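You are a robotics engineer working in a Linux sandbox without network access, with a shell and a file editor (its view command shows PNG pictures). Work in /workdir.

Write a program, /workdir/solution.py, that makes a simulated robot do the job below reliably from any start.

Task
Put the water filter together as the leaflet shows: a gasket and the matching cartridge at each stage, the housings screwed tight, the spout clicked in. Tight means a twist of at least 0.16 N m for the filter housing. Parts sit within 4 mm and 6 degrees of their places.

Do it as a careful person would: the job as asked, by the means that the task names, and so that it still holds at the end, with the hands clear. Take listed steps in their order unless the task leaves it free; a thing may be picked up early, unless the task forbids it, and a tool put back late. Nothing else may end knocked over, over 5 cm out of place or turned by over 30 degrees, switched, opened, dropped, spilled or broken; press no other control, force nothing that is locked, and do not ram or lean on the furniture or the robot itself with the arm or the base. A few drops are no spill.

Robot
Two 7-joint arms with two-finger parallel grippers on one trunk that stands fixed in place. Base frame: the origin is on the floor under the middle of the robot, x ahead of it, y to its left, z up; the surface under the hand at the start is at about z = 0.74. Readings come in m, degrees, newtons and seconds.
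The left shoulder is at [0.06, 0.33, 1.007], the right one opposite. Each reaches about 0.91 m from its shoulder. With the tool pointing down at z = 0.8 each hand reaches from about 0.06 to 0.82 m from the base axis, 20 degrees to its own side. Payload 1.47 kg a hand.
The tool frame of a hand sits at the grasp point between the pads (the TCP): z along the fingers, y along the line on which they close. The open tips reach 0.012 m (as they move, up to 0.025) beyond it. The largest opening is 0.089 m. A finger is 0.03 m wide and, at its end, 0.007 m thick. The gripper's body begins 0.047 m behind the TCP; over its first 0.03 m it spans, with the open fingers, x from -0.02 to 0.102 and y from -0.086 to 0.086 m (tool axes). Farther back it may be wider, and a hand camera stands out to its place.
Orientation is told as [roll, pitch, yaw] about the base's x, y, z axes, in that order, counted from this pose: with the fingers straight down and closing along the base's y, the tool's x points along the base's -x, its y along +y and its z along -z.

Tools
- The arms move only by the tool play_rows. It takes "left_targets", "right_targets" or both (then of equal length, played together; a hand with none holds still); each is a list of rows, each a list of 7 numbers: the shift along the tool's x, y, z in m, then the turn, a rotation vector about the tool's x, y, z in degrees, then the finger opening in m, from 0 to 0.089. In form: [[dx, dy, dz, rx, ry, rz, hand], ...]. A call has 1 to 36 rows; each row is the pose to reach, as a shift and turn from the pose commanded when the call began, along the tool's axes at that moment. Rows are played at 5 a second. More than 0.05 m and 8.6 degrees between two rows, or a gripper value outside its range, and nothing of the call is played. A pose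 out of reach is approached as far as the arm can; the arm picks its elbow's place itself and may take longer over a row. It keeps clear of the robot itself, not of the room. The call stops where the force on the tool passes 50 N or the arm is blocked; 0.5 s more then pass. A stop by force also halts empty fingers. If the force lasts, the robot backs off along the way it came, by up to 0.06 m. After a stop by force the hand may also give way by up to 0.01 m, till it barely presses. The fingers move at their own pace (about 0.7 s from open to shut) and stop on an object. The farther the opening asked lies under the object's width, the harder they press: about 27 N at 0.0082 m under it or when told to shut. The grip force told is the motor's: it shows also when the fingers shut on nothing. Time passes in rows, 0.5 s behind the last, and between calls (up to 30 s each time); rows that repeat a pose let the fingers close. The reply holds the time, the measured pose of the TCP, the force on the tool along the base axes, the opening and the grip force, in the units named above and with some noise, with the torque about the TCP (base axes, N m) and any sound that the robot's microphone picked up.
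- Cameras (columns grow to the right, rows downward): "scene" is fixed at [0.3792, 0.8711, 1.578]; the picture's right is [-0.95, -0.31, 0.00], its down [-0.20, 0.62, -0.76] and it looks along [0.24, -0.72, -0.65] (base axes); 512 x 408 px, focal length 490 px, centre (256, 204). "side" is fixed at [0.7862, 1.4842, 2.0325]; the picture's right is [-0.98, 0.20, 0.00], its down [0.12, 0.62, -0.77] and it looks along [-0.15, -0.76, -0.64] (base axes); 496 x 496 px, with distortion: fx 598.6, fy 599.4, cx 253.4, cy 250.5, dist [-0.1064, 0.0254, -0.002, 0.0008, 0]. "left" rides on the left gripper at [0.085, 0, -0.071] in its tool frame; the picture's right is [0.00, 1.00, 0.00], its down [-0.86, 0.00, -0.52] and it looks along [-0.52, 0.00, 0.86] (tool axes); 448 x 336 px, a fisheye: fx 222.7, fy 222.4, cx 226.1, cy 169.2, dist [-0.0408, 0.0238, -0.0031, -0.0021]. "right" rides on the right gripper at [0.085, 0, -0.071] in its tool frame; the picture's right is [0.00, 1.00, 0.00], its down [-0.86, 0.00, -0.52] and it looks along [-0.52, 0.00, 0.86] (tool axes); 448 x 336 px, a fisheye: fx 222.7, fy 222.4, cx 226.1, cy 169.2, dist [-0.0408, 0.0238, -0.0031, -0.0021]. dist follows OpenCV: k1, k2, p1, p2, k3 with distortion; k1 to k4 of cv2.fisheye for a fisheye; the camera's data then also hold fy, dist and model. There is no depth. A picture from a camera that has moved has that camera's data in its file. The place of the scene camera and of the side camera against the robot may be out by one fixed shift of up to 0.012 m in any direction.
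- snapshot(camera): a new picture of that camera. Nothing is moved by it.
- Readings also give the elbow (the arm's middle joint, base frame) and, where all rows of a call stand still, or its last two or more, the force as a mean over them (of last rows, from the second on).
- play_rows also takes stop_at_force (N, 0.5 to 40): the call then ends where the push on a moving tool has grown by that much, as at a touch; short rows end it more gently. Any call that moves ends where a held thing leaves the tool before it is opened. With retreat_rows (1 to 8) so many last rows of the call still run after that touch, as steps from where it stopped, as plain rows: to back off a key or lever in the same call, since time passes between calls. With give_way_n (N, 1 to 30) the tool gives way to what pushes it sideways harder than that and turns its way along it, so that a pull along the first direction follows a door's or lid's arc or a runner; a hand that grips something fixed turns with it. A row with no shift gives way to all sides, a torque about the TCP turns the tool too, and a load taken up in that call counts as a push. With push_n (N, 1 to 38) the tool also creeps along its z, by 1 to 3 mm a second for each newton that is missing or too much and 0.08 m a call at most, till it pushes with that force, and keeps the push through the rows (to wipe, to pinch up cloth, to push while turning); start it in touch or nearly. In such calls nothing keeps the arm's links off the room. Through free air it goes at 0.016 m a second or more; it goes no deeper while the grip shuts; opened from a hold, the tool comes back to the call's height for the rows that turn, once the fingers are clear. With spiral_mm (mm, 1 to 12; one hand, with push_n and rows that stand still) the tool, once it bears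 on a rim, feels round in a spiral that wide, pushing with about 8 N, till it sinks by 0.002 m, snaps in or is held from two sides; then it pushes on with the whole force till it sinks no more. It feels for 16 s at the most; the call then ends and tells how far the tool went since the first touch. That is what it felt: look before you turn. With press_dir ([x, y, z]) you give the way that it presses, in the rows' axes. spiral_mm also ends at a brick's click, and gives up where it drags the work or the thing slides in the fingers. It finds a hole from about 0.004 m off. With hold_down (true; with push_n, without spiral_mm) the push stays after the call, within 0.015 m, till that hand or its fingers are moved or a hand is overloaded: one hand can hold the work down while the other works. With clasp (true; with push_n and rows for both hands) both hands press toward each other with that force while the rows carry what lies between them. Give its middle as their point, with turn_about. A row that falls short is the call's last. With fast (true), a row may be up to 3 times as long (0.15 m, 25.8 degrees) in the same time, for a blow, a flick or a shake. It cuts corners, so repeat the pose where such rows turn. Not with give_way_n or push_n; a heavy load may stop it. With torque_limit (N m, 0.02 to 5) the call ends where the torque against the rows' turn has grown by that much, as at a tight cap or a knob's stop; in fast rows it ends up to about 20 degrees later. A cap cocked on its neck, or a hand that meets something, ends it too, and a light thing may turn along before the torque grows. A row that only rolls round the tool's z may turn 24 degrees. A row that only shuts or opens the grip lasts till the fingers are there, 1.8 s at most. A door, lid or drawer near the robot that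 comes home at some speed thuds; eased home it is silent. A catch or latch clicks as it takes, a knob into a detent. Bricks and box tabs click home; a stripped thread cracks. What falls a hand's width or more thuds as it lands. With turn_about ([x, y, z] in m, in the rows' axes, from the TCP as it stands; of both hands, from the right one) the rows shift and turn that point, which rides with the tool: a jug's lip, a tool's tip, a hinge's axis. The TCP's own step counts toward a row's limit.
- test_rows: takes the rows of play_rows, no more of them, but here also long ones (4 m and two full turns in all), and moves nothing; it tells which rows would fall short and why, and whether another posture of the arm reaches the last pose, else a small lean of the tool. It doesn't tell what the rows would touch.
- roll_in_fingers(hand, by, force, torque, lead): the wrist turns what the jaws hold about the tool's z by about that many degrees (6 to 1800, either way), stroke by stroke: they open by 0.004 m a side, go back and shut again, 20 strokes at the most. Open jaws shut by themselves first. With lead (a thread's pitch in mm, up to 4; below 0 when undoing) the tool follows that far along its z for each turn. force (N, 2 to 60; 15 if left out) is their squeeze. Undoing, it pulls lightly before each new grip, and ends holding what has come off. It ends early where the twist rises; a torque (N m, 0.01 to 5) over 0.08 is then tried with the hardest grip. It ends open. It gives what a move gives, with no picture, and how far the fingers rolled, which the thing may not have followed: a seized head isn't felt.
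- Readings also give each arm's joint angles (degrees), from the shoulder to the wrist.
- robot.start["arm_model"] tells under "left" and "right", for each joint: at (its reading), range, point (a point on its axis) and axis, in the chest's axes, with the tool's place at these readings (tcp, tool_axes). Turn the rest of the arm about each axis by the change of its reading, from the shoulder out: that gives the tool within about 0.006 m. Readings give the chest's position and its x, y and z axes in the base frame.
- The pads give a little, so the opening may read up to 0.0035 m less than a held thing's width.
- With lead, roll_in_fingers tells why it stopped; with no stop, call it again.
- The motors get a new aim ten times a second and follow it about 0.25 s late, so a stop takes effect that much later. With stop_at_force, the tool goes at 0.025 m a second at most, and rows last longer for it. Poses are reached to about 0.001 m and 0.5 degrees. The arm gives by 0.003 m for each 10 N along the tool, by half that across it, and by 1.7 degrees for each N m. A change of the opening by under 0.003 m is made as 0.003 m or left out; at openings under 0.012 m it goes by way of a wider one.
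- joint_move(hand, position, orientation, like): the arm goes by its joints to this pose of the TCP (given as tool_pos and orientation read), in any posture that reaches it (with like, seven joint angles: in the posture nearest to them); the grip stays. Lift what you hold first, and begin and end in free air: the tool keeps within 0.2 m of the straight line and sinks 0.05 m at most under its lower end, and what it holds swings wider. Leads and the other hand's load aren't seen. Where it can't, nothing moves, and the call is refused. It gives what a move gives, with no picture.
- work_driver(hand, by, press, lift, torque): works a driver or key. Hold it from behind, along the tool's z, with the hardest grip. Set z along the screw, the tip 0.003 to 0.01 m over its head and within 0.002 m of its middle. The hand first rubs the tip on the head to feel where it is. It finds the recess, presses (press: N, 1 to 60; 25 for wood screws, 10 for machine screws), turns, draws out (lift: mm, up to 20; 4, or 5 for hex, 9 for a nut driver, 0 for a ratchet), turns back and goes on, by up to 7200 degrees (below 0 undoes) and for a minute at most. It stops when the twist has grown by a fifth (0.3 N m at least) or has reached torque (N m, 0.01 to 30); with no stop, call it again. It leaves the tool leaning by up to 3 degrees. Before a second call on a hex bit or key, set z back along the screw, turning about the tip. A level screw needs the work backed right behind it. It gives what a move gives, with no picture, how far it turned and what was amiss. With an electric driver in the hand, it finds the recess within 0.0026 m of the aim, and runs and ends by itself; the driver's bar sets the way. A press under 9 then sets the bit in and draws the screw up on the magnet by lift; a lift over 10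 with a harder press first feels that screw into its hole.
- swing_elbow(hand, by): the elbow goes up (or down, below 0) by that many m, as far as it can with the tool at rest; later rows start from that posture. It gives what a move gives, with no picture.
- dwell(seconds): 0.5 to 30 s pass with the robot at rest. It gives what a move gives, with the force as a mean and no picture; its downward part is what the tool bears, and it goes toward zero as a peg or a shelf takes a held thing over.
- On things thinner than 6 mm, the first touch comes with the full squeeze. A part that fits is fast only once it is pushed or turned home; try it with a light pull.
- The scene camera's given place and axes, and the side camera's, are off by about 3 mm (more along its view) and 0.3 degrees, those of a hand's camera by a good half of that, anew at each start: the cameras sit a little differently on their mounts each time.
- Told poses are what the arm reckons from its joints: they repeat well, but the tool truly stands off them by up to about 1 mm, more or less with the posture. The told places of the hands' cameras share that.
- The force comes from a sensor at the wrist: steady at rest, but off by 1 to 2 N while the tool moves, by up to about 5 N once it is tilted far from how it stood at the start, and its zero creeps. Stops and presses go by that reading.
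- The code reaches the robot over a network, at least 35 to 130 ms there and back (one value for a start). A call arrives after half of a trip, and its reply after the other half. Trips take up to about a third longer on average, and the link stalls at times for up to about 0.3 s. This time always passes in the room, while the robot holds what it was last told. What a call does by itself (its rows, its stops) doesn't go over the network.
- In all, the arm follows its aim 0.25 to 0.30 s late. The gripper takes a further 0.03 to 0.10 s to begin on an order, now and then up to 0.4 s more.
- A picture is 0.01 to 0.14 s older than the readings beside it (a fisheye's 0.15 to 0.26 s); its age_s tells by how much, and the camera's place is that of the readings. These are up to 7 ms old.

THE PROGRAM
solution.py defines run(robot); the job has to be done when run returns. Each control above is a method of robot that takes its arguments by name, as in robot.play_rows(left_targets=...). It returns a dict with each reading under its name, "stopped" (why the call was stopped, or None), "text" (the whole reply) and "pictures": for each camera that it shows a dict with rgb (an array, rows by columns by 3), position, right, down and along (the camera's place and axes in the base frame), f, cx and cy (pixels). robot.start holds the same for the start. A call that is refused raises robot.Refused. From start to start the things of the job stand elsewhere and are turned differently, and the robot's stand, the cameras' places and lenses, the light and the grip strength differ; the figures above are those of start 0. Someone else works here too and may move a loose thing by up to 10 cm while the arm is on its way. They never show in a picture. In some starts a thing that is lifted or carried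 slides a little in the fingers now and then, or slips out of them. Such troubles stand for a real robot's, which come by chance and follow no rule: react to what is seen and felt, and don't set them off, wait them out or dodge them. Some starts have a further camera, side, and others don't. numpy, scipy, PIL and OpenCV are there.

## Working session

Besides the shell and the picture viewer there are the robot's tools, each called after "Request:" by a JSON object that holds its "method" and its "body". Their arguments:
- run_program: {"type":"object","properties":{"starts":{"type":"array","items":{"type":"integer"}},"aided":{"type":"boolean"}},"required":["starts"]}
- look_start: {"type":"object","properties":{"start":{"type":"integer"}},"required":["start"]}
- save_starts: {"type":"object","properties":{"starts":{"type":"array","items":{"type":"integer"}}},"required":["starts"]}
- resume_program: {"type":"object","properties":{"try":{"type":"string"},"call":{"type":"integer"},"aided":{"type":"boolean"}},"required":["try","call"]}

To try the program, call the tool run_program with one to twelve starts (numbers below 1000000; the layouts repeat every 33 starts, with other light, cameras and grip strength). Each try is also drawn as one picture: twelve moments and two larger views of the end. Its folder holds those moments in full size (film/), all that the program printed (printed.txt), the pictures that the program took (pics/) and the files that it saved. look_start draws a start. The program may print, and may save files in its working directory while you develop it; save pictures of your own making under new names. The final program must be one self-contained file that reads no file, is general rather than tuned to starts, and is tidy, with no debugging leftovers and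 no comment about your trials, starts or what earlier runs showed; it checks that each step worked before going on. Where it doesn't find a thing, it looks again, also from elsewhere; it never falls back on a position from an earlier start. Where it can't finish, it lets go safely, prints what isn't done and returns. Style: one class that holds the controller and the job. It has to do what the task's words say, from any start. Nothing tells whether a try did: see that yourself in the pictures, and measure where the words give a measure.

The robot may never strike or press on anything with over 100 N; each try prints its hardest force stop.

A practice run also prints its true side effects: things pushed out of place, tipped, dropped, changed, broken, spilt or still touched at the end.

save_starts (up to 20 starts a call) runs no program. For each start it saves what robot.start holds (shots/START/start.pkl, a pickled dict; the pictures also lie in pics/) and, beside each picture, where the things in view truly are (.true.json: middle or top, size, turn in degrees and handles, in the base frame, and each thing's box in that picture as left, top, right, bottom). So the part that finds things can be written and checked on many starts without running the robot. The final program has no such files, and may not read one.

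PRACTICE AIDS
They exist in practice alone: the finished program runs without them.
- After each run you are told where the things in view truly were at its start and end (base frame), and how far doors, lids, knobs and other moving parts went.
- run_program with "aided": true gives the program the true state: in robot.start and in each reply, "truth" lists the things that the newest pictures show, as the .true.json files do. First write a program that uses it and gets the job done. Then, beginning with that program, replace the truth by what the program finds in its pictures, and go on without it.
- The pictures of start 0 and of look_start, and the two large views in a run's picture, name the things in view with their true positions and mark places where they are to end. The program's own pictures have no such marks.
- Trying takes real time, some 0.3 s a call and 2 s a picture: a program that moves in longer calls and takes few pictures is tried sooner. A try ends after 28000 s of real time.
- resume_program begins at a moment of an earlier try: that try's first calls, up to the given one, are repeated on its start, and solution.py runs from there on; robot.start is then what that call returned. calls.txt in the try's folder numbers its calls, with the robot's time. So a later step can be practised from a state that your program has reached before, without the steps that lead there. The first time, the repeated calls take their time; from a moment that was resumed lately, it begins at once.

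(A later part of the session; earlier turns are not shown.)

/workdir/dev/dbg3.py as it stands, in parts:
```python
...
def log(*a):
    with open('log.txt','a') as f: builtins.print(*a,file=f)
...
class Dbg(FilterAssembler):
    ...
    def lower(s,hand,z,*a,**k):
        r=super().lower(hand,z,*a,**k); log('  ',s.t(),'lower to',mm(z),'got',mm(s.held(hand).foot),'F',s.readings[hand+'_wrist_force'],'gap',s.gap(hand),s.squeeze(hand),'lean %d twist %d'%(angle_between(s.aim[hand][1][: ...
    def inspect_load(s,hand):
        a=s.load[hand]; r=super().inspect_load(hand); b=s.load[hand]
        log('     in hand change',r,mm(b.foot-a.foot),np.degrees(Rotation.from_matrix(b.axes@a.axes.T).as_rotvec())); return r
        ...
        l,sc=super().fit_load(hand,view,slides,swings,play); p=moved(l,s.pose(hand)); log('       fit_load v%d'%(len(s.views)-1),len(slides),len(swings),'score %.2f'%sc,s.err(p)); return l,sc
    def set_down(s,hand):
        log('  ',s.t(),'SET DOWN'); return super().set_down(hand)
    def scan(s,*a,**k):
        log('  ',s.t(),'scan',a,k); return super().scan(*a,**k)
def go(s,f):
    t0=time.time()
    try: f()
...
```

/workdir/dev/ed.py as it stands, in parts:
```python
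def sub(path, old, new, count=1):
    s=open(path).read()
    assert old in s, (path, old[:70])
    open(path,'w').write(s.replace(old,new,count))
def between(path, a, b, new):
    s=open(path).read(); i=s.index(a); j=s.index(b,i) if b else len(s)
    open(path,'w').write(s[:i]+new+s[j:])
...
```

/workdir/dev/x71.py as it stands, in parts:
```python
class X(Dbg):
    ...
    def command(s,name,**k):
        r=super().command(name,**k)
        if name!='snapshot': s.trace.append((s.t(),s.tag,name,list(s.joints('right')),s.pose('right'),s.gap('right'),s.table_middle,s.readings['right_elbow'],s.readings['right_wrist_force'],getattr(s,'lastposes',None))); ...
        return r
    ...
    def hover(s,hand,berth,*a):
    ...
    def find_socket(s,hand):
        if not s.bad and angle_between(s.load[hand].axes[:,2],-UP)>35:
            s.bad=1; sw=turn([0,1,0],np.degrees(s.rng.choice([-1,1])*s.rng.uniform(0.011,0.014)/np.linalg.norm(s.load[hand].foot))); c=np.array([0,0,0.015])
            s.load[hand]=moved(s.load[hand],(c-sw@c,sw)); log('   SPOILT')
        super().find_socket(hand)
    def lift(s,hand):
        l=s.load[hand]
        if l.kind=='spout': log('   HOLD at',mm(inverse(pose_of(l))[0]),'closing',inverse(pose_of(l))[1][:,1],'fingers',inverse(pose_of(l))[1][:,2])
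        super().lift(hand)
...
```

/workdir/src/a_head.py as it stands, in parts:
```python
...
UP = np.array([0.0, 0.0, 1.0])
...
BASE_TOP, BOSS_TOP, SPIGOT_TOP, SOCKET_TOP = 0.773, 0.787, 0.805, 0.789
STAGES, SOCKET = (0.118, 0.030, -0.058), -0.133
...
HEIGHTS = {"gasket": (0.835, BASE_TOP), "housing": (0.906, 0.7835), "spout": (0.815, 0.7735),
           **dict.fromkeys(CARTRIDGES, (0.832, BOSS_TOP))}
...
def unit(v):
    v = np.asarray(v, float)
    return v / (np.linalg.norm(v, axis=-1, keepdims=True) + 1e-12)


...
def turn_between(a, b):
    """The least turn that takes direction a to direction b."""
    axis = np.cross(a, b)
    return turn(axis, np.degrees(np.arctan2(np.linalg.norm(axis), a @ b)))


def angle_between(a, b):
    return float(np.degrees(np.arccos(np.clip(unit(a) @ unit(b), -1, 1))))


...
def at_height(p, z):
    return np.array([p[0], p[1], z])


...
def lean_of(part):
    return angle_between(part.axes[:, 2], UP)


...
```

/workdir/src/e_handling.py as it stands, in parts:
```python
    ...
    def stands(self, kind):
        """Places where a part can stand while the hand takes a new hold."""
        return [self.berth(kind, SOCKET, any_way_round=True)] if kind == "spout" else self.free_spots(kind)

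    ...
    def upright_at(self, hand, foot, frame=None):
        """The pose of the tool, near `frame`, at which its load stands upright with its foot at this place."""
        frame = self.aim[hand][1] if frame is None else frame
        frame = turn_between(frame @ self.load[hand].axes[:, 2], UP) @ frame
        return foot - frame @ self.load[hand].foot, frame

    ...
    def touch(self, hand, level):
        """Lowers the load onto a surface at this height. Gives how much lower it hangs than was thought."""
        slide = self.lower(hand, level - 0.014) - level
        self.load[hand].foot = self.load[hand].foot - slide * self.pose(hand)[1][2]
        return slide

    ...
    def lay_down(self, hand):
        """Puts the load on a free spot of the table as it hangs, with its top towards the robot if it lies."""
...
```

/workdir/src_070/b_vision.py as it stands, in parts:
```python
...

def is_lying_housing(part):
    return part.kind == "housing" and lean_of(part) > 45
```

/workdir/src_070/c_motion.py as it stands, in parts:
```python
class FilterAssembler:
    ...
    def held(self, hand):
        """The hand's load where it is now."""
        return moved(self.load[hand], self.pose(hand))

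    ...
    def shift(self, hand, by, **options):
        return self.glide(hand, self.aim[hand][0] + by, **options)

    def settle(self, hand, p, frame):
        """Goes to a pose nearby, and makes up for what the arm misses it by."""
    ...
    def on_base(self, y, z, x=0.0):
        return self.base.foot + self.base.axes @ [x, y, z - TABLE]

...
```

```bash
cd /workdir; cat src/e_handling.py src/f_job.py; ls runs/073_start390 runs/073_start390/film
```

```text
    # ------------------------------------------------------------------ choosing grips

    def effort(self, hand, p, frame, rise, load, ignore):
        """How awkward it is to stand at this pose, to rise from it and to back off; infinite if it can't be done.

        The spout is so thin that the fingertips have to come very near to what it lies on.
        """
        crosswise, twist = self.crosswise(hand, p, frame[:, 2]), self.twist(hand, p, frame)
        if crosswise > 0.75 or not self.reaches(hand, p + rise * UP, frame) or not self.reaches(hand, p, frame):
            return np.inf
        poses = [(p + way, frame) for way in (0, rise / 2 * UP, rise * UP, -0.03 * frame[:, 2], -0.06 * frame[:, 2])]
        room = self.clearance(hand, poses, gripper_spheres(OPENINGS[grasp_of(load)][0]), ignore).min()
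        if room < (0.0005 if load.kind == "spout" else 0.0015):
            return np.inf
        setbacks = sum(who == hand and np.linalg.norm(place - p) < 0.15 and np.trace(axes.T @ frame) > 2.8
                       for who, place, axes in self.setbacks)
        return (2500 * max(0.0, 0.012 - room) + 25 * crosswise ** 2 + 15 * setbacks
                + 0.02 * abs(twist - self.twist_now(hand)) + 0.3 * max(0.0, abs(twist - 180) - 160))

    def grip(self, part, drop, aside, spin, lean):
        """The part as a load, held so that the fingertips are clear of what it rests on."""
        frame, (wide, _, width) = tool_frame(spin, lean), OPENINGS[WALL if aside else part.kind]
        point = aside * frame[:, 1] + [-0.012 * (part.kind == "spout" and abs(lean) < 45), 0, SIZE[part.kind][1] - drop]
        p, axes = chained(pose_of(part), (point, frame))
        sweep = np.outer((1, -1), np.linspace(width / 2 + 0.003, wide / 2 + 0.008, 8)).ravel()
        tips = p + lattice(np.linspace(-0.016, 0.016, 10), sweep, [0.012], 0)[:, :3] @ axes.T
        height = (tips[:, 2] - self.floor_under(tips)).min() - 0.001
        depth = tip_reach(width) - 0.012 - height / max(-axes[2, 2], 0.1)
        depth = max(depth + 0.001, 0.018) if aside else np.clip(depth, 0, 0.022)
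        return new_part(part.kind, *inverse((point - depth * frame[:, 2], frame)))

    def placements(self, hand, load, berth, steepest):
        """The poses of the tool that put this load at the berth, the handiest first."""
        foot, found = berth.foot + 0.03 * UP * (grasp_of(load) == WALL), []
        if angle_between(load.axes[:, 2], -UP) <= steepest:
            for spin in berth.spins:
                pose = tool_for(new_part(load.kind, foot, self.base.axes @ turn(UP, spin)), load)
                found.append((self.effort(hand, *pose, berth.hover - foot[2], load, berth.support), pose))
        return handiest(found)

    def lift_for(self, part):
        """How far a part has to rise to be clear of what it stands on or in."""
        on_base = distance_to(self.base, at_height(part.foot, BASE_TOP)) < 0.001
        return max(0.06 if part.kind == "spout" else 0.02, (HEIGHTS[part.kind][0] - part.foot[2]) * on_base)

    def grip_effort(self, hand, part, load):
        """How awkward it is to take the part as this load.

        A ring also has to lie well between the pads, and a lying spout is best balanced near its middle.
        """
        (p, frame), by_wall = tool_for(part, load), grasp_of(load) == WALL
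        shallowness = max(0.0, middle(load)[2]) * (part.kind == "gasket")
        if shallowness > 0.029:
            return np.inf
        doubt = 2000 * shallowness + 40 * by_wall + 100 * (shallowness > (0.026 if by_wall else 0.021))
        overhang = abs(middle(load)[0]) * (part.kind == "spout" and lean_of(part) > 45)
        return (self.effort(hand, p, frame, self.lift_for(part), load, part) + doubt + 200 * overhang
                + 40 * abs(frame[2, 1]) + 30 * np.linalg.norm(p - SHOULDER[hand]))

    def plans(self, part, berth, steepest):
        """The hands and holds that take the part to the berth, if there is one, the handiest first."""
        found = []
        for drop, aside, lean, spins in HOLDS[part.kind]:
            uphill = {spin: part.axes[2] @ tool_frame(spin, lean) for spin in spins}
            loads = [self.grip(part, drop, aside, spin, lean) for spin, (_, closing, fingers) in uphill.items()
                     if abs(lean) <= steepest and fingers < -0.68 and abs(closing) < 0.3]
            for hand in HANDS:
                picks = [(self.grip_effort(hand, part, load) + 0.4 * abs(lean), load) for load in loads]
                for effort, load in sorted(picks, key=lambda entry: entry[0])[:2]:
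                    if effort < np.inf and (not berth or self.placements(hand, load, berth, steepest)):
                        found.append((effort, (hand, load)))
        return handiest(found)

    def berth(self, kind, y, any_way_round=False):
        """The place on the base that a part is carried to."""
        hover, z = HEIGHTS[kind]
        return SimpleNamespace(kind=kind, y=y, foot=self.on_base(y, BOSS_TOP if kind == "gasket" else z), hover=hover,
                               spins=ALL_ROUND if any_way_round or kind != "spout" else [0], support=self.base)

    def free_spots(self, kind):
        """Places on the table in front of the base where there is room for a part, and both hands can reach it."""
        spots = [np.array([TABLE_FRONT + 0.085, y, TABLE]) for y in (0, -0.08, 0.08, -0.15, 0.15, -0.22, 0.22)]
        return [SimpleNamespace(kind=kind, foot=p, hover=TABLE + 0.025, spins=ALL_ROUND, support=None) for p in spots
                if min(distance_to(thing, p + 0.01 * UP) for thing in self.things()) > 0.05]

    def stands(self, kind):
        """Places where a part can stand while the hand takes a new hold."""
        return [self.berth(kind, SOCKET, any_way_round=True)] if kind == "spout" else self.free_spots(kind)

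    # ------------------------------------------------------------------ taking and carrying

    def approach(self, hand, part, load, back):
        """Stands `back` behind the grip and looks at the part once more. Tells whether the hand got there."""
        p, frame = tool_for(part, load)
        views = self.look_from(hand, p - back * frame[:, 2], frame)
        if views and not self.locate(part, views):
            self.forget(part)
            raise RuntimeError(f"the {part.kind} is not where it was")
        if is_lying_housing(part) and has_cap_at_foot(part, views, self.occluders(part)):
            self.forget(part)
            raise RuntimeError("the housing lies the other way round")
        return bool(views)

    def close_on(self, hand, grasp, p, frame):
        """Puts the open fingers round a part, and shuts them; for a ring's wall they go on to what it lies on."""
        (wide, shut, width), fingers = OPENINGS[grasp], frame[:, 2]
        self.settle(hand, p - 0.035 * fingers, frame)
        self.shift(hand, (0.0375 if grasp == WALL else 0.035) * fingers, step=0.005, rest=1, stop_at_force=6)
        if (p - self.pose(hand)[0]) @ fingers > 0.003:
            raise RuntimeError(f"the fingers met something on their way to the {grasp}")
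        self.set_fingers(hand, shut, rest=4)
        too_stiff = grasp == "gasket" and self.readings[hand + "_finger_force"] > 8
        if not self.grips(hand) or abs(self.gap(hand) - width) > 0.005 or too_stiff:
            self.set_fingers(hand, wide)
            raise RuntimeError(f"the fingers missed the {grasp}")

    def lift(self, hand):
        """Lifts the load clear. A housing that has met its thread would take the base along, and is let go."""
        part = self.held(hand)
        rise = self.lift_for(part)
        guard = {"stop_at_force": 4} if part.kind == "housing" and rise > 0.06 and lean_of(part) < 15 else {}
        if self.shift(hand, rise * UP, step=0.01, **guard)["stopped"]:
            self.let_go(hand)
            raise RuntimeError("the housing holds on to the base")

    def is_round_boss(self, part, y):
        """Whether this is a ring that lies round the boss of that stage, or hangs on it."""
        return part.kind == "gasket" and np.linalg.norm((part.foot - self.on_base(y, TABLE))[:2]) < 0.017

    def fetch(self, berth):
        """Picks up a part for the berth, with a grip that serves there or else at a stand. Gives the hand."""
        kind = berth.kind
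        if self.missing(kind):
            self.search(kind, self.last_seen)
        parts = sorted((part for part in self.known(kind) if not any(self.is_round_boss(part, y) for y in STAGES)),
                       key=lambda part: (lean_of(part) > 45, np.linalg.norm(part.foot - berth.foot)))
        goals = [(berth, 26)] + [(stand, 110) for stand in self.stands(kind)[:2]] + [(None, 110)]
        for (goal, steepest), part in product(goals, parts):
            self.last_seen = part.foot
            for hand, load in self.plans(part, goal, steepest)[:5]:
                self.opening[hand] = OPENINGS[grasp_of(load)][0]
                near = all(self.approach(hand, part, load, back) for back in (0.13, 0.06))
                if near and self.arm_can(hand, [tool_for(part, load)]):
                    self.forget(part)
                    self.close_on(hand, grasp_of(load), *tool_for(part, load))
                    self.load[hand] = load
                    self.lift(hand)
                    return hand
        self.loose = [thing for thing in self.loose if thing.kind != kind]
        raise RuntimeError(f"there is no way to take the {kind}")

    def upright_at(self, hand, foot, frame=None):
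        """The pose of the tool, near `frame`, at which its load stands upright with its foot at this place."""
        frame = self.aim[hand][1] if frame is None else frame
        frame = turn_between(frame @ self.load[hand].axes[:, 2], UP) @ frame
        return foot - frame @ self.load[hand].foot, frame

    def prove_hold(self, hand, berth):
        """Touches the table with the load to learn how far it has slid, and looks how it leans.

        Tells whether the hold is good enough to go on with.
        """
        spots = sorted(self.free_spots(berth.kind), key=lambda spot: abs(spot.foot[1] - berth.foot[1]))
        for spot, (_, frame) in product(spots[:3], self.placements(hand, self.load[hand], berth, 32)[:3]):
            if self.travel(hand, *self.upright_at(hand, spot.foot + 0.028 * UP, frame)):
                slide = self.touch(hand, TABLE)
                self.shift(hand, 0.02 * UP, step=0.01, rest=2)
                return self.inspect_load(hand) and slide < 0.006
        return False

    def hover(self, hand, berth, steepest=32):
        """Holds the load right over its berth. Tells whether this hold allows that.

        A part that can roll is raised over the base's front edge: should it fall there, it tips forward
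        and can't roll towards the edge of the table.
        """
        ledge = self.on_base(berth.y, BASE_TOP + 0.012, -BASE_HALF[0] - SIZE[berth.kind][0] / 2)
        for _, frame in self.placements(hand, self.load[hand], berth, steepest)[:4]:
            if berth.kind in CYLINDERS:
                self.travel(hand, *self.upright_at(hand, ledge, frame))
            if self.travel(hand, *self.upright_at(hand, at_height(berth.foot, berth.hover), frame)):
                self.glide(hand, rest=1)
                views = self.check_base(hand)
                if berth.kind == "spout":
                    self.inspect_load(hand)
                    seated = self.upright_at(hand, berth.foot)
                    if self.clearance(hand, [seated], gripper_spheres(self.gap(hand)))[0] < 0:
                        return False
                elif berth.kind in CYLINDERS and self.load_has_shifted(hand, views):
                    return False
                self.settle(hand, *self.upright_at(hand, self.on_base(berth.y, berth.hover)))
                return True
        return False

    def touch(self, hand, level):
        """Lowers the load onto a surface at this height. Gives how much lower it hangs than was thought."""
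        slide = self.lower(hand, level - 0.014) - level
        self.load[hand].foot = self.load[hand].foot - slide * self.pose(hand)[1][2]
        return slide

    def lower(self, hand, z, step=0.002, force=4):
        """Lowers the load till its foot is at this height or it touches. Gives the height of its foot."""
        self.shift(hand, (z - self.held(hand).foot[2]) * UP, step=step, rest=1, stop_at_force=force)
        return self.held(hand).foot[2]

    def let_go(self, hand):
        """Opens the fingers and draws them off the part. Gives the part."""
        part, grasp = self.held(hand), grasp_of(self.load[hand])
        self.last_seen, self.load[hand] = part.foot, None
        self.set_fingers(hand, OPENINGS[grasp][0], rest=3)
        self.withdraw(hand)
        return part

    def withdraw(self, hand, back=0.06):
        p, frame = self.aim[hand]
        self.glide(hand, self.drawn_in(hand, p - back * frame[:, 2], frame[:, 2]), step=0.012, rest=1)

    def set_down(self, hand):
        """Stands the load on a free spot of the table, or the spout loosely in its socket."""
        load = self.load[hand]
        for stand in self.stands(load.kind):
            if load.kind == "spout":
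                if self.hover(hand, stand, 115):
                    self.find_socket(hand)
                    self.loose.append(self.let_go(hand))
                    return
            elif any(self.travel(hand, p + 0.025 * UP, frame)
                     for p, frame in self.placements(hand, load, stand, 115)[:3]):
                self.glide(hand, rest=1)
                self.inspect_load(hand)
                self.glide(hand, *self.upright_at(hand, stand.foot + 0.015 * UP), rest=1)
                self.lower(hand, TABLE - 0.015)
                self.loose.append(new_part(load.kind, at_height(self.let_go(hand).foot, TABLE)))
                return
        self.lay_down(hand)

    def lay_down(self, hand):
        """Puts the load on a free spot of the table as it hangs, with its top towards the robot if it lies."""
        load, frame = self.load[hand], self.aim[hand][1]
        if lean_of(self.held(hand)) > 45:
            frame = turn(UP, 180 - bearing(frame @ load.axes[:, 2])) @ frame
        spheres = part_spheres(moved(load, (0 * UP, frame)))
        lowest = at_height(spheres.mean(0), (spheres[:, 2] - spheres[:, 3]).min())
        for spot in self.free_spots(load.kind):
            if self.travel(hand, spot.foot + 0.025 * UP - lowest, frame):
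                self.lower(hand, self.held(hand).foot[2] - 0.035)
                self.loose.append(self.let_go(hand))
                return
        raise RuntimeError("there is no place to put the part down")

    def bring(self, berth):
        """Gets a part to hover over the berth, taking a new hold on the way if need be. Gives the hand."""
        for _ in range(4):
            hand = next((hand for hand in HANDS if self.load[hand]), None) or self.fetch(berth)
            if (berth.kind not in CYLINDERS or self.prove_hold(hand, berth)) and self.hover(hand, berth):
                return hand
            self.set_down(hand)
        raise RuntimeError(f"the {berth.kind} can't be brought to its place")

    # ------------------------------------------------------------------ the job

    def seen_at(self, kind, y, views):
        """The part that the views show in or on this place of the base; None if they show none.

        One view doesn't tell the height of a tall part, which then is the one that was felt.
        """
        seat, others = self.seat(kind, y), self.things()
        parts, spread = [seat], (0.002, 0.002, 0.0005, 1, 1, 1)
        if kind == "gasket" or len(views) > 1:
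            parts.append(new_part(kind, seat.foot + 0.006 * UP, seat.axes))
            spread = (0.003, 0.003, 0.004, 5, 5, 1)
        if kind == "gasket":
            parts += [new_part(kind, seat.foot + 0.008 * UP + off * heading(yaw), turn(heading(yaw + 90), 18))
                      for off, yaw in product((0.002, 0.007, 0.012), np.arange(0, 360, 45.0))]
        part = best_fit(parts, views, spread, others)
        return part if self.borne_out(part, views, others) else None

    def sits(self, part, y):
        off = middle(part) - middle(self.seat(part.kind, y))
        is_fast = part.kind != "spout" or "snap" in self.heard
        return is_fast and max(np.hypot(*off[:2]), abs(off[2])) < 0.004 and lean_of(part) < 6

    def nearer_hand(self, y):
        return "left" if self.on_base(y, TABLE)[1] > 0 else "right"

    def fit(self, kind, y, put_in):
        """Brings a part to its place and puts it in, unless one that was lost from sight is there already."""
        part = None
        self.loose = [thing for thing in self.loose if not self.is_round_boss(thing, y)]
        if self.missing(kind):
            hand, target = self.nearer_hand(y), middle(self.seat(kind, y))
            views = [view for yaw in (-30, 30) for view in self.look_at(hand, target, yaw, 0.25, 55)]
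            self.check_base(hand)
            part = self.seen_at(kind, y, views)
        if not part:
            hand = self.bring(self.berth(kind, y))
            put_in(hand, y)
            self.let_go(hand)
            part = self.seen_at(kind, y, [self.look(hand)])
        if part and kind == "gasket" and not self.sits(part, y):
            part = self.ease_down(part, y)
        if not part or not self.sits(part, y):
            self.loose += [part] if part and kind != "gasket" else []
            raise RuntimeError(f"the {kind} is not seen to sit in its place")
        self.fitted.append(moved(self.seat(kind, y), inverse(pose_of(self.base))))

    def lower_tips(self, hand, z, step):
        """Lowers the load till the fingertips are at this height."""
        spheres, (p, frame) = gripper_spheres(self.gap(hand)), self.pose(hand)
        tips = p[2] + (spheres[:, :3] @ frame[2] - spheres[:, 3]).min()
        self.lower(hand, self.held(hand).foot[2] - (tips - z), step)

    def put_gasket_in(self, hand, y):
        """A ring that is held across is an oval, and round again once it is down over the spigot.

        One that is held by its wall is let go just over the boss, where the inner finger meets the spigot.
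        """
        by_wall = grasp_of(self.load[hand]) == WALL
        if not by_wall:
            self.lower_tips(hand, BOSS_TOP + 0.003, 0.005)
            self.glide(hand, rest=2)
            if self.gap(hand) < 0.05:
                raise RuntimeError("the gasket isn't round")
        self.inspect_load(hand)
        self.settle(hand, *self.upright_at(hand, self.on_base(y, self.held(hand).foot[2])))
        self.lower_tips(hand, SPIGOT_TOP - 0.004 if by_wall else BASE_TOP + 0.002, 0.002)

    def ease_down(self, ring, y):
        """Nudges the low side of a ring that hangs on its boss inwards and presses it down. Gives the ring as it is."""
        def tips_at(p, z, gap):
            return at_height(p, z + tip_reach(gap))

        hand, low = self.nearer_hand(y), unit(at_height(ring.axes[:, 2], 0))
        wide, snug, narrow = 0.066, 0.0575, 0.047
        frame = min((tool_frame(bearing(low) + spin) for spin in (90, -90)),
                    key=lambda frame: abs(self.twist(hand, ring.foot, frame) - 180))
        self.opening[hand] = wide
        if not self.look_from(hand, tips_at(ring.foot, 0.83, wide), frame):
            raise RuntimeError("the gasket is out of reach")
        self.check_base(hand)
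        boss = self.on_base(y, TABLE)
        self.glide(hand, tips_at(ring.foot, BASE_TOP + 0.002, snug), step=0.005, stop_at_force=4)
        self.opening[hand] = snug
        self.glide(hand, tips_at(boss - 0.0025 * low, BASE_TOP + 0.002, snug), step=0.002, rest=2)
        self.opening[hand] = wide - 0.002
        self.glide(hand, tips_at(boss, BASE_TOP + 0.002, snug), rest=1)
        self.shift(hand, 0.025 * UP, step=0.01)
        self.set_fingers(hand, narrow)
        self.glide(hand, tips_at(boss, BASE_TOP + 0.004, narrow), step=0.003, stop_at_force=4)
        self.withdraw(hand, 0.03)
        self.opening[hand] = OPENINGS["gasket"][0]
        self.withdraw(hand, 0.03)
        return self.seen_at("gasket", y, [self.look(hand)])

    def sink(self, hand, z):
        """Lowers the load towards its seat at this height. Gives how far above that it stops."""
        self.lower(hand, z + 0.025, step=0.005)
        return self.lower(hand, z - 0.008) - z

    def put_cartridge_in(self, hand, _):
        """A cartridge that bears on the spigot feels for the way in."""
        if 0.007 < self.sink(hand, BOSS_TOP) < 0.022:
            self.glide(hand, rest=4, push_n=8, spiral_mm=4, press_dir=self.down(hand))
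        if self.held(hand).foot[2] > BOSS_TOP + 0.007:
            raise RuntimeError("the cartridge doesn't go down to its seat")

    def put_housing_on(self, hand, _):
        """A housing that is down over its cartridge stays there; screwing it on shows whether it has met its thread."""
        if self.sink(hand, HEIGHTS["housing"][1]) > 0.05:
            raise RuntimeError("the housing doesn't go over its cartridge")

    def find_socket(self, hand):
        """Touches the socket's rim with the spout, then tries places round its middle till the stem goes in.

        A spout that misses the middle may have swung in the fingers, and so may go down beside the socket.
        """
        closing = unit(at_height(self.aim[hand][1][:, 1], 0))
        across, over = np.cross(UP, closing), self.on_base(SOCKET, SOCKET_TOP + 0.006)
        self.settle(hand, *self.upright_at(hand, at_height(over + 0.008 * closing, HEIGHTS["spout"][0])))
        self.touch(hand, SOCKET_TOP)
        for i, j in ((0, 0), (-1, 0), (1, 0), (0, 1), (0, -1), (-2, 0), (2, 0)):
            self.shift(hand, (over[2] - self.held(hand).foot[2]) * UP)
            self.settle(hand, *self.upright_at(hand, over + 0.0018 * (i * across + j * closing)))
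            if self.lower(hand, SOCKET_TOP - 0.008, force=8) < SOCKET_TOP - 0.006:
                self.lower(hand, SOCKET_TOP - 0.02)
                if i or j:
                    self.inspect_load(hand)
                if np.linalg.norm((self.held(hand).foot - over)[:2]) > 0.008:
                    raise RuntimeError("the spout went down beside its socket")
                return
        raise RuntimeError("the spout doesn't go into its socket")

    def put_spout_in(self, hand, _):
        self.find_socket(hand)
        self.heard = ""
        for _ in range(3):
            if "snap" not in self.heard:
                self.glide(hand, rest=5, push_n=19, press_dir=self.down(hand))
        self.shift(hand, ARM_GIVE * self.readings[hand + "_wrist_force"][2] * UP, step=0.004)
        if "snap" not in self.heard:
            raise RuntimeError("the spout doesn't click in")

    def fit_gasket(self, stage):
        self.fit("gasket", STAGES[stage], self.put_gasket_in)

    def fit_cartridge(self, stage):
        self.fit(self.cartridges[stage], STAGES[stage], self.put_cartridge_in)

    def fit_housing(self, stage):
        self.fit("housing", STAGES[stage], self.put_housing_on)

    def fit_spout(self):
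        self.fit("spout", SOCKET, self.put_spout_in)

    def screw_housing(self, stage):
        y, z = STAGES[stage], HEIGHTS["housing"][1] + SIZE["housing"][1] - 0.012
        hand = self.nearer_hand(y)
        frame = tool_frame(bearing(self.on_base(y, z) - SHOULDER[hand]) + 270)
        self.park(other(hand))
        self.opening[hand] = OPENINGS["housing"][0]
        if not self.travel(hand, self.on_base(y, z + 0.05), frame):
            raise RuntimeError("the housing is out of reach")
        self.check_base(hand)
        self.close_on(hand, "housing", self.on_base(y, z), frame)
        reply = self.command("roll_in_fingers", hand=hand, by=1800, force=20, torque=TIGHT_TORQUE, lead=THREAD_PITCH)
        self.aim[hand], self.opening[hand] = self.pose(hand), OPENINGS["housing"][0]
        self.withdraw(hand)
        self.rolled[y] += abs(reply["fingers rolled"])
        if "torque asked for" not in (reply["stopped"] or "") or self.rolled[y] < 0.75 * THREAD_ANGLE:
            raise RuntimeError("the housing isn't screwed down")

    def recover(self):
        """Takes the hands up and away from whatever went wrong."""
        for hand in HANDS:
            if self.load[hand]:
                if self.held(hand).foot[2] < HEIGHTS[self.load[hand].kind][0] - 0.002:
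                    self.lift(hand)
            elif self.aim[hand][0][2] < 1.0:
                if self.grips(hand):
                    self.set_fingers(hand, min(WIDE_OPEN, self.gap(hand) + 0.018))
                self.withdraw(hand, 0.08)

    def attempt(self, step, *arguments):
        """Runs a step till it works, within reason, shunning the poses in which it failed. Tells whether it did."""
        troubles, self.setbacks = (RuntimeError, ValueError, self.robot.Refused), []
        for _ in range(10):
            try:
                step(*arguments)
                return True
            except troubles as trouble:
                print(f"Trouble: {trouble}.")
            self.setbacks += [(hand, *self.aim[hand]) for hand in HANDS]
            with suppress(*troubles):
                self.recover()
        return False

    def clear_hands(self, put_away):
        for hand in HANDS:
            if self.load[hand]:
                put_away(hand)
            self.park(hand)

    def steps(self):
        stages = list(enumerate(("left", "middle", "right")))
        return [("find the parts", self.survey),
                *[(f"seat the {name} gasket", self.fit_gasket, i) for i, name in stages[::-1]],
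                *[(f"seat the {name} cartridge", self.fit_cartridge, i) for i, name in stages[::-1]],
                *[(f"{verb} the {name} housing", step, i) for i, name in stages
                  for verb, step in (("put on", self.fit_housing), ("tighten", self.screw_housing))],
                ("click the spout in", self.fit_spout)]

    def assemble(self):
        steps = self.steps()
        while steps and self.attempt(*steps[0][1:]):
            steps.pop(0)
        if not any(self.attempt(self.clear_hands, put_away) for put_away in (self.set_down, self.lay_down)):
            steps.append(("take the hands clear",))
        left_over = ", ".join(step[0] for step in steps)
        print(f"Not done: {left_over}." if steps else "The water filter is put together.")
runs/073_start390:
calls.txt
film
film.png
log.txt
pics
printed.txt
solution.py
states.pkl
trace.pkl
views.pkl

runs/073_start390/film:
00_0s.png
01_43s.png
02_90s.png
03_151s.png
04_216s.png
05_311s.png
06_436s.png
07_599s.png
08_790s.png
09_981s.png
10_1149s.png
11_1283s.png
```

```bash
cd /workdir; grep -n "def inspect_load" -A32 src/*.py | cut -d- -f3- ; grep -n "def fit_load" -A28 src/*.py | cut -d- -f3-; for f in runs/07[23]_start*/log.txt; do echo $f; sed -n '/fit_spout/,$p' $f | grep -E "SPOILT|lower to \[7(75|81|69)|in hand|!!" | awk '/lower to \[775/{printf "\n   lean %s:", $(NF-2)} /lower to \[781/{printf " t"} /lower to \[769/{printf " IN"} /SPOILT/{printf " (next spoilt)"} /in hand/{printf " {%s %s %s|%s}", $5,$6,$7,$9 $10} /!!/{printf " !"}'; echo; done | cut -c1-200
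```

```text
src/d_seeing.py:209:    def inspect_load(self, hand):
        """Finds how the load really sits in the fingers. Tells whether that is about as it was.

        The fingers hide the spout, and the palm a part that is held by its side: the other hand looks at those too.
        """
        load, views = self.load[hand], [self.look(hand)]
        if load.kind == "spout" or angle_between(load.axes[:, 2], -UP) > 35:
            for view in self.look_at(other(hand), middle(self.held(hand)), 58 * side_of(hand), 0.32, 30):
                mask_gripper(view, self.pose(hand), self.gap(hand))
                views.append(view)
            self.park(other(hand))
        shifted = load.kind != "gasket" and self.load_has_shifted(hand, views)
        if load.kind == "gasket":
            fitted, score = self.fit_load(hand, views, (0, 0.005, -0.005), (0, -6, 6, -14, 14), 0.003)
        elif len(views) > 1:
            fitted, score = self.fit_load(hand, views, (0, -0.006, 0.006, -0.012, 0.012), (0, -3, 3, -7, 7), 0.003)
        else:
            fitted, score = self.fit_load(hand, views, [0], [0], 0.0005)
        if score > PROOF[load.kind][2]:
            self.load[hand] = fitted
        return not shifted

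    def calibrate(self, hand):
        """Finds the base, and how the camera really sits on the hand, by turning the hand over the base."""
        views = self.find_base(hand)
        self.table_middle = self.base.foot[1]
        side = side_of(hand)
        p = np.array([self.base.foot[0] - 0.025, self.table_middle + side * 0.05, 0.925])
        frames = [tool_frame(bearing(p - SHOULDER[hand]) + 180 + side * twist) for twist in range(160, -161, -80)]
        views += self.look_from(hand, p, frames[0])
        views += [self.look(hand) for frame in frames[1:] if self.swing_to(hand, p, frame)]
        spread = (0.01, 0.01, 0.0007, 0.2, 0.2, 3)
        self.mounting[hand] += refine(self.base, views, spread, (8, 5, 3, 2, 2), camera_spread=1)
src/d_seeing.py:188:    def fit_load(self, hand, views, slides, swings, play):
        """The best fit of the load to the views, among these slides and swings in the fingers, and its score."""
        (p, frame), others = self.pose(hand), self.things()
        pads, across = p + 0.012 * frame[:, 2], frame[:, 1]
        parts = [moved(self.load[hand], (pads + swung @ (p - pads - slide * UP), swung @ frame))
                 for slide, swung in product(slides, [turn(across, swing) for swing in swings])]
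        sideways = unit(np.cross(across, parts[0].axes[:, 2]))
        part = best_fit(parts, views, (0.0025, 0.0007, play, 0.7, 2.5, 0.5), others,
                        np.c_[sideways, across, np.cross(sideways, across)])
        return moved(part, inverse((p, frame))), score_of(part, views, others)

    def load_has_shifted(self, hand, views):
        """Whether the load has plainly slid or swung in the fingers; if so, it is known anew."""
        score = self.fit_load(hand, views, [0], [0], 0.001)[1]
        if score < PROOF[self.load[hand].kind][2] + 0.1:
            load, better = self.fit_load(hand, views, np.arange(-0.006, 0.031, 0.006), range(-40, 41, 5), 0.003)
            if better > max(score + 0.25, PROOF[load.kind][2]):
                self.load[hand] = load
                return True
        return False

    def inspect_load(self, hand):
        """Finds how the load really sits in the fingers. Tells whether that is about as it was.

        The fingers hide the spout, and the palm a part that is held by its side: the other hand looks at those too.
        """
        load, views = self.load[hand], [self.look(hand)]
        if load.kind == "spout" or angle_between(load.axes[:, 2], -UP) > 35:
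            for view in self.look_at(other(hand), middle(self.held(hand)), 58 * side_of(hand), 0.32, 30):
runs/072_start381/log.txt
 ! {[0.4 -0.0 3.2]|0.1-0.7}
   lean 74: t IN ! {[-6.4 1.3 7.7]|-2.70.4]}
   lean 57: t t t t t t t t t t t t t t t t t t t t t t t t t t t ! {[-2.8 3.0 30.0]|-0.9-10.4}
   lean 47: t t t t t IN ! ! {[-1.1 0.2 6.8]|0.1-1.4}
   lean 73: t IN {[-1.7 -1.0 2.8]|0.4-1.7}
   lean 1: t t IN !
runs/072_start384/log.txt
 ! {[-2.4 0.6 -2.0]|1.0.2]}
   lean 61: t IN ! ! {[-3.2 0.3 0.1]|1.30.2]}
   lean 61: t t t t t t t t IN ! ! ! ! ! ! ! !
runs/072_start385/log.txt
 ! {[-4.6 0.2 8.3]|-2.8-0.}
   lean 57: t IN ! {[1.7 1.8 -0.6]|0.80.6]}
   lean 60: t IN {[1.8 -0.9 -0.6]|1.5-0.}
   lean 1: t IN !
runs/072_start386/log.txt
 ! {[-1.3 -0.9 2.0]|0.1-0.1}
   lean 74: t IN ! {[-1.3 0.0 6.9]|-1.4-0.}
   lean 73: t IN {[3.0 -0.6 -2.2]|2.6-0.}
   lean 2: t IN !
runs/072_start388/log.txt
 ! ! ! ! ! ! ! ! ! ! !
runs/072_start389/log.txt
 ! {[-1.0 0.3 0.6]|-0.-0.2]}
   lean 60: t IN ! {[-1.2 0.6 1.9]|0.40.3]}
   lean 75: t IN {[-4.0 -1.8 -0.5]|0.8-2.8}
   lean 2: t IN !
runs/072_start391/log.txt
 ! {[0.1 -0.4 0.0]|0.1-0.3}
   lean 60: t IN ! {[1.0 -1.5 -0.8]|0.11.1}
   lean 76: t t t t t t t t IN ! {[11.2 -1.0 -20.0]|0.9.}
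   lean 98: t t IN ! ! {[2.5 0.4 -3.0]|2.7-0.}
   lean 2: t IN !
runs/072_start392/log.txt
 ! {[-7.5 -0.4 8.9]|0.1-3.9}
   lean 56: t t t t t t IN ! {[-4.4 -0.0 1.0]|0.60.1]}
   lean 89: t t t IN ! {[0.1 -0.2 2.7]|0.90.3]}
   lean 74: t IN {[4.0 -0.6 1.0]|0.2.9}
   lean 2: t IN !
runs/072_start393/log.txt
 ! {[-0.3 0.1 -0.6]|0.1-0.3}
   lean 74: t t IN ! {[-0.2 -0.3 -0.1]|0.2-0.4}
   lean 74: t IN {[0.5 -0.4 0.1]|2.2-0.1]}
   lean 2: t IN !
runs/072_start400/log.txt
 ! {[0.2 0.4 -4.5]|0.-1.5}
   lean 91: t IN ! {[2.9 -1.1 -3.5]|2.-0.7]}
   lean 92: t IN {[1.3 0.4 -0.4]|2.3-0.}
   lean 2: t IN !
runs/073_start371/log.txt
 ! {[-3.5 -0.6 3.3]|0.2-0.9} (next spoilt)
   lean 52: t t t t t t t ! {[26.4 0.4 -18.7]|22.10.1]}
   lean 74: t t t t t t t ! {[1.1 0.7 -6.8]|3.90.2]}
   lean 78: t t t t t t t IN {[1.9 -0.5 -11.2]|0.18.4} ! {[-0.8 0.1 -1.8]|1.70.1]}
   lean 88: t t t t t t t ! {[-0.2 0.0 -3.3]|2.90.2]} ! ! ! ! ! !
runs/073_start373/log.txt
 ! ! ! {[-0.1 -0.7 3.2]|0.20.8} (next spoilt)
   lean 70: t t t t t IN {[-2.9 0.5 5.2]|-3.80.2]} ! {[-3.3 -0.6 5.7]|0.1-2.}
   lean 58: t t t t t t t IN {[5.2 -0.1 -13.6]|0.19.6} ! {[1.2 0.3 -2.4]|1.60.1]}
   lean 69: t t t t t t t IN {[2.7 0.3 -16.6]|9.70.1]} ! {[-0.2 0.3 0.6]|1.40.2]}
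   lean 80: t t t t t t t IN {[-3.5 -0.3 -13.6]|8.6-0.3]} ! ! {[0.6 0.1 5.5]|1.10.2]}
   lean 74: t IN {[1.9 -0.8 7.7]|0.1-1.2}
   lean 1: t IN !
runs/073_start375/log.txt
 ! {[0.6 0.2 0.1]|0.10.7} (next spoilt)
   lean 69: t t t t t t t ! {[1.5 0.7 13.7]|0.-7.3}
   lean 61: t t IN {[-0.4 0.3 -0.9]|0.70.} ! {[0.2 0.8 2.8]|-0.20.1]}
   lean 59: t IN {[-1.6 2.0 -0.0]|-0.70.1]}
   lean 0: t IN !
runs/073_start376/log.txt
 ! {[-3.2 0.2 -4.5]|0.1-1.9} (next spoilt)
   lean 70: t t t t t t t ! {[-4.2 -0.0 29.2]|15.80.5]}
   lean 54: t t IN {[1.4 0.1 0.3]|1.5-0.3]} ! {[-7.4 -0.4 3.5]|0.1-2.4}
   lean 57: t IN {[-0.3 0.6 0.2]|2.0.}
   lean 1: t IN !
runs/073_start380/log.txt
 ! {[0.0 0.0 0.0]|0.0.]} (next spoilt)
   lean 66: t IN ! {[0.6 -0.6 0.4]|0.10.1}
   lean 74: t IN {[1.6 0.7 -0.3]|2.4-0.}
   lean 2: t IN !
runs/073_start384/log.txt
 ! {[-3.8 0.3 3.1]|-0.70.1]} (next spoilt)
   lean 52: t t t IN {[9.3 0.2 -18.3]|14.40.1]} ! {[-0.2 0.2 0.6]|-0.50.1]}
   lean 66: t t IN {[0.1 -1.4 2.5]|0.2-1.3} ! {[-10.6 0.6 9.4]|-7.0.2]}
   lean 53: t IN {[1.8 -1.3 -2.6]|0.1-0.5}
   lean 0: t t t IN {[-1.2 -0.4 -2.2]|0.2-1.7} !
runs/073_start388/log.txt
 ! ! ! {[-0.9 0.4 -1.0]|-0.80.} (next spoilt)
   lean 67: t t IN {[-2.9 -0.4 -21.5]|-0.-15.6} ! {[-0.3 0.1 1.1]|0.50.2]}
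   lean 83: t IN ! ! {[0.8 -0.6 -0.9]|0.1.}
   lean 76: t IN {[-1.0 -0.1 0.3]|0.1.2}
   lean 1: t t IN {[1.3 0.0 0.8]|1.4-0.} !
runs/073_start390/log.txt
 ! {[-1.2 -0.6 0.0]|0.1.1} (next spoilt)
   lean 83: t t t IN {[-0.2 -0.2 3.9]|0.-2.1} ! {[-4.1 -0.8 4.0]|0.2-1.4}
   lean 58: t t t t t t t IN {[7.0 -0.1 -16.1]|13.0.} ! {[-1.0 1.1 -1.1]|0.10.4]}
   lean 72: t t t t t t t IN {[17.1 -1.3 -9.4]|0.18.4} ! {[-14.2 0.3 -1.5]|0.-1.2}
   lean 79: t t t t t t t IN {[-3.4 0.4 -14.8]|9.30.1]} ! ! ! ! ! ! !
```

```bash
cd /workdir; grep -h "lower to \[775" runs/07[23]_start*/log.txt | awk '{gsub(/[\[\]]/," "); print $8, $(NF-2)}' | sort -n | tr '\n' ';'; echo; sed -n 1,30p dev/ed.py; cat dev/x70.py | head -40; grep -n "def go" -A14 dev/dbg3.py; cat dev/mk.sh; grep -n "angle_between(.*axes\[:, 2\], -UP)" src/*.py
```

```text
774.6 52;774.6 70;774.9 66;780.5 98;780.8 1;781.7 61;781.9 57;783.0 0;783.0 10;783.0 18;783.1 0;783.1 0;783.1 10;783.1 18;783.2 0;783.2 0;783.2 0;783.2 10;783.2 17;783.2 18;783.3 0;783.3 0;783.3 0;783.3 10;783.3 17;783.4 10;783.4 18;783.4 9;783.5 18;783.6 0;783.6 10;783.6 10;784.0 18;784.6 0;785.5 0;786.1 0;787.1 54;787.2 76;787.6 73;787.9 47;788.1 1;788.1 60;788.3 56;788.3 70;788.4 83;788.5 1;788.5 73;788.6 79;788.7 76;788.8 1;788.8 2;788.8 89;788.9 2;788.9 92;789.0 0;789.1 69;789.2 74;789.3 1;789.5 58;789.5 75;789.6 58;789.7 88;789.8 2;789.8 74;789.9 69;789.9 78;790.0 57;790.0 60;790.0 66;790.1 10;790.1 2;790.1 59;790.1 74;790.2 2;790.2 74;790.3 57;790.3 80;790.4 61;790.4 72;790.5 74;790.6 74;790.9 2;790.9 67;791.0 0;791.0 53;791.1 2;791.5 52;791.5 83;792.3 74;792.4 74;792.4 91;793.3 60;794.7 61;
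def sub(path, old, new, count=1):
    s=open(path).read()
    assert old in s, (path, old[:70])
    open(path,'w').write(s.replace(old,new,count))
def between(path, a, b, new):
    s=open(path).read(); i=s.index(a); j=s.index(b,i) if b else len(s)
    open(path,'w').write(s[:i]+new+s[j:])
A,B,C,D,E,F=['/workdir/src/'+n for n in('a_head.py','b_vision.py','c_motion.py','d_seeing.py','e_handling.py','f_job.py')]

class X(Dbg):
    n=0; trace=[]
    def command(s,name,**k):
        r=super().command(name,**k)
        if name!='snapshot': s.trace.append((s.t(),s.tag,name,list(s.joints('right')),s.pose('right'),s.gap('right'),s.table_middle,s.readings['right_elbow'],s.readings['right_wrist_force'],getattr(s,'lastposes',None))); s.lastposes=None
        return r
    def rows(s,hand,poses):
        s.lastposes=poses if hand=='right' else None
        return super().rows(hand,poses)
    def hover(s,hand,berth,*a):
        if not s.n: s.rng=np.random.default_rng(int(s.robot.start['pictures']['left']['rgb'].sum()))
        if berth.kind=='spout' and s.n<2 and not a and angle_between(s.load[hand].axes[:,2],-UP)<32:
            rng=s.rng; s.n+=1
            holder=[moved(new_part('spout',SPOUT_HOLDER),pose_of(t)).foot for t in s.known('tray') if t.foot[1]<s.table_middle][0]
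            p=at_height(holder+(berth.foot-holder)*rng.uniform(0.15,0.95),0.815)
            for _,frame in s.placements(hand,s.load[hand],berth,32)[:4]:
                if s.travel(hand,*s.upright_at(hand,p,frame)): break
            else: log('   CANNOT'); return super().hover(hand,berth,*a)
            at=s.held(hand).foot; s.last_seen=at; s.load[hand]=None; s.set_fingers(hand,0.03); s.command('dwell',seconds=3.0)
            log('   DROP',mm(at))
            raise RuntimeError('dropped')
        return super().hover(hand,berth,*a)
    def close_on(s,hand,kind,p,frame):
        s.pending=(p,frame); super().close_on(hand,kind,p,frame)
    def lift(s,hand):
        l=s.load[hand]
        if l.kind=='spout': log('   HOLD at',mm(inverse(pose_of(l))[0]),'closing',inverse(pose_of(l))[1][:,1],'fingers',inverse(pose_of(l))[1][:,2])
        super().lift(hand)
    def steps(s): S=super().steps(); return S[:1]+S[7:13:2]+S[-1:]
def print(*a): log('!!',*a); builtins.print(*a) if 'Trouble' not in a[0] else 0
def run(robot):
    s=X(robot); go(s,s.assemble); pickle.dump((s.trace,robot.start['arm_model']),open('trace.pkl','wb'))
71:def go(s,f):
72-    t0=time.time()
73-    try: f()
74-    except Exception: log(traceback.format_exc()); builtins.print('CRASHED')
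75-    finally: log(s.t(),'real %d'%(time.time()-t0)); pickle.dump(s.views,open('views.pkl','wb')); pickle.dump(s.states,open('states.pkl','wb'))
76-def run(robot):
77-    s=Dbg(robot); go(s,s.assemble)
#!/bin/bash
cd /workdir; cat src/[a-f]_*.py "$@" > solution.py && python3 -m pyflakes solution.py 2>/dev/null; python3 -c "import ast;ast.parse(open('/workdir/solution.py').read())"; wc -l solution.py
src/d_seeing.py:215:        if load.kind == "spout" or angle_between(load.axes[:, 2], -UP) > 35:
src/e_handling.py:36:        if angle_between(load.axes[:, 2], -UP) <= steepest:
```

```bash
cd /workdir; rm -rf src_073; cp -r src src_073; grep -n "^def is_lying_housing" -B2 -A6 src/*.py; cd dev; cat > /tmp/e74.py <<'EOF'
from ed import *
import glob
between(F,'    def find_socket(self, hand):','    def put_spout_in', '''    def find_socket(self, hand):
        """Tries places round the socket's middle till the spout's stem goes in.

        Held from above, the spout first touches the rim to tell how low it hangs. Held by its side, it swings in
        the fingers at each touch and is looked at anew.
        """
        closing, by_side = unit(at_height(self.aim[hand][1][:, 1], 0)), is_held_by_side(self.load[hand])
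        across, over = np.cross(UP, closing), self.on_base(SOCKET, SOCKET_TOP + 0.008)
        if not by_side:
            self.settle(hand, *self.upright_at(hand, at_height(over + 0.008 * closing, HEIGHTS["spout"][0])))
            self.touch(hand, SOCKET_TOP)
        places = [(0, 0)] * (1 + by_side) + [(-1, 0), (1, 0), (0, 1), (0, -1), (-2, 0), (2, 0)]
        for misses, (i, j) in enumerate(places):
            self.shift(hand, (over[2] - self.held(hand).foot[2]) * UP, rest=1)
            if misses and by_side:
                self.inspect_load(hand)
            self.settle(hand, *self.upright_at(hand, over + 0.0018 * (i * across + j * closing)))
            if self.lower(hand, SOCKET_TOP - 0.008, force=8) < SOCKET_TOP - 0.006:
                self.lower(hand, SOCKET_TOP - 0.02)
                if misses:
                    self.inspect_load(hand)
                if np.linalg.norm((self.held(hand).foot - over)[:2]) > 0.008:
                    raise RuntimeError("the spout went down beside its socket")
                return
        raise RuntimeError("the spout doesn't go into its socket")

''')
sub(D,'''if load.kind == "spout" or angle_between(load.axes[:, 2], -UP) > 35:''','''if load.kind == "spout" or is_held_by_side(load):''')
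sub(E,'''        """Puts the load on a free spot of the table as it hangs, with its top towards the robot if it lies."""
        load, frame = self.load[hand], self.aim[hand][1]
        if lean_of(self.held(hand)) > 45:
''','''        """Puts the load on a free spot of the table as it hangs, with its top towards the robot if it lies.

        The spout can't stand, and is put down with the hand right over it.
        """
        load, frame = self.load[hand], self.aim[hand][1]
        if load.kind == "spout":
            frame = turn_between(frame[:, 2], -UP) @ frame
        if angle_between(frame @ load.axes[:, 2], UP) > 45:
''')
f=[p for p in (A,B,C,D) if 'def is_lying_housing' in open(p).read()][0]
sub(f,'def is_lying_housing','''def is_held_by_side(load):
    return angle_between(load.axes[:, 2], -UP) > 35


def is_lying_housing''')
EOF
PYTHONPATH=. python3 /tmp/e74.py; cd ..; grep -n "def lean_of" -A3 src/*.py; grep -n "def shift" -A6 src/c_motion.py; grep -n "def angle_between" -A3 src/*.py; grep -n "def settle" -A14 src/c_motion.py
python3 - <<'EOF'
s=open('/workdir/dev/x71.py').read()
i=s.index("    bad=0\n"); j=s.index("    def lift(s,hand):")
s=s[:i]+'''    laid=0
    def set_down(s,hand):
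        if s.load[hand].kind=='spout' and s.n==2 and not s.laid and s.rng.uniform()<0.5:
            s.laid=1; s.hover(hand,s.stands('spout')[0],115); log('   LAY DOWN'); return s.lay_down(hand)
        return super().set_down(hand)
'''+s[j:]
s=s.replace("        r=super().command(name,**k)\n","        r=super().command(name,**k)\n        if r['time_s']>720: raise Stop()\n")
s=s.replace("class X(Dbg):","class Stop(Exception): pass\nclass X(Dbg):")
open('/workdir/dev/x74.py','w').write(s)
EOF
dev/mk.sh dev/dbg3.py dev/x74.py
```

```text
src/b_vision.py-344-
src/b_vision.py-345-
src/b_vision.py:346:def is_lying_housing(part):
src/b_vision.py-347-    return part.kind == "housing" and lean_of(part) > 45
src/a_head.py:178:def lean_of(part):
src/a_head.py-179-    return angle_between(part.axes[:, 2], UP)
src/a_head.py-180-
src/a_head.py-181-
96:    def shift(self, hand, by, **options):
97-        return self.glide(hand, self.aim[hand][0] + by, **options)
98-
99-    def settle(self, hand, p, frame):
100-        """Goes to a pose nearby, and makes up for what the arm misses it by."""
101-        self.glide(hand, p, frame, step=0.015, rest=2)
102-        for _ in range(3):
src/a_head.py:115:def angle_between(a, b):
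src/a_head.py-116-    return float(np.degrees(np.arccos(np.clip(unit(a) @ unit(b), -1, 1))))
src/a_head.py-117-
src/a_head.py-118-
99:    def settle(self, hand, p, frame):
100-        """Goes to a pose nearby, and makes up for what the arm misses it by."""
101-        self.glide(hand, p, frame, step=0.015, rest=2)
102-        for _ in range(3):
103-            miss = p - self.pose(hand)[0]
104-            if np.linalg.norm(miss) < 0.0003:
105-                break
106-            self.shift(hand, miss, rest=2)
107-
108-    def set_fingers(self, hand, opening, rest=2):
109-        self.opening[hand] = opening
110-        return self.glide(hand, rest=rest)
111-
112-    def down(self, hand):
113-        """The way down in the tool's axes."""
1808 solution.py
```

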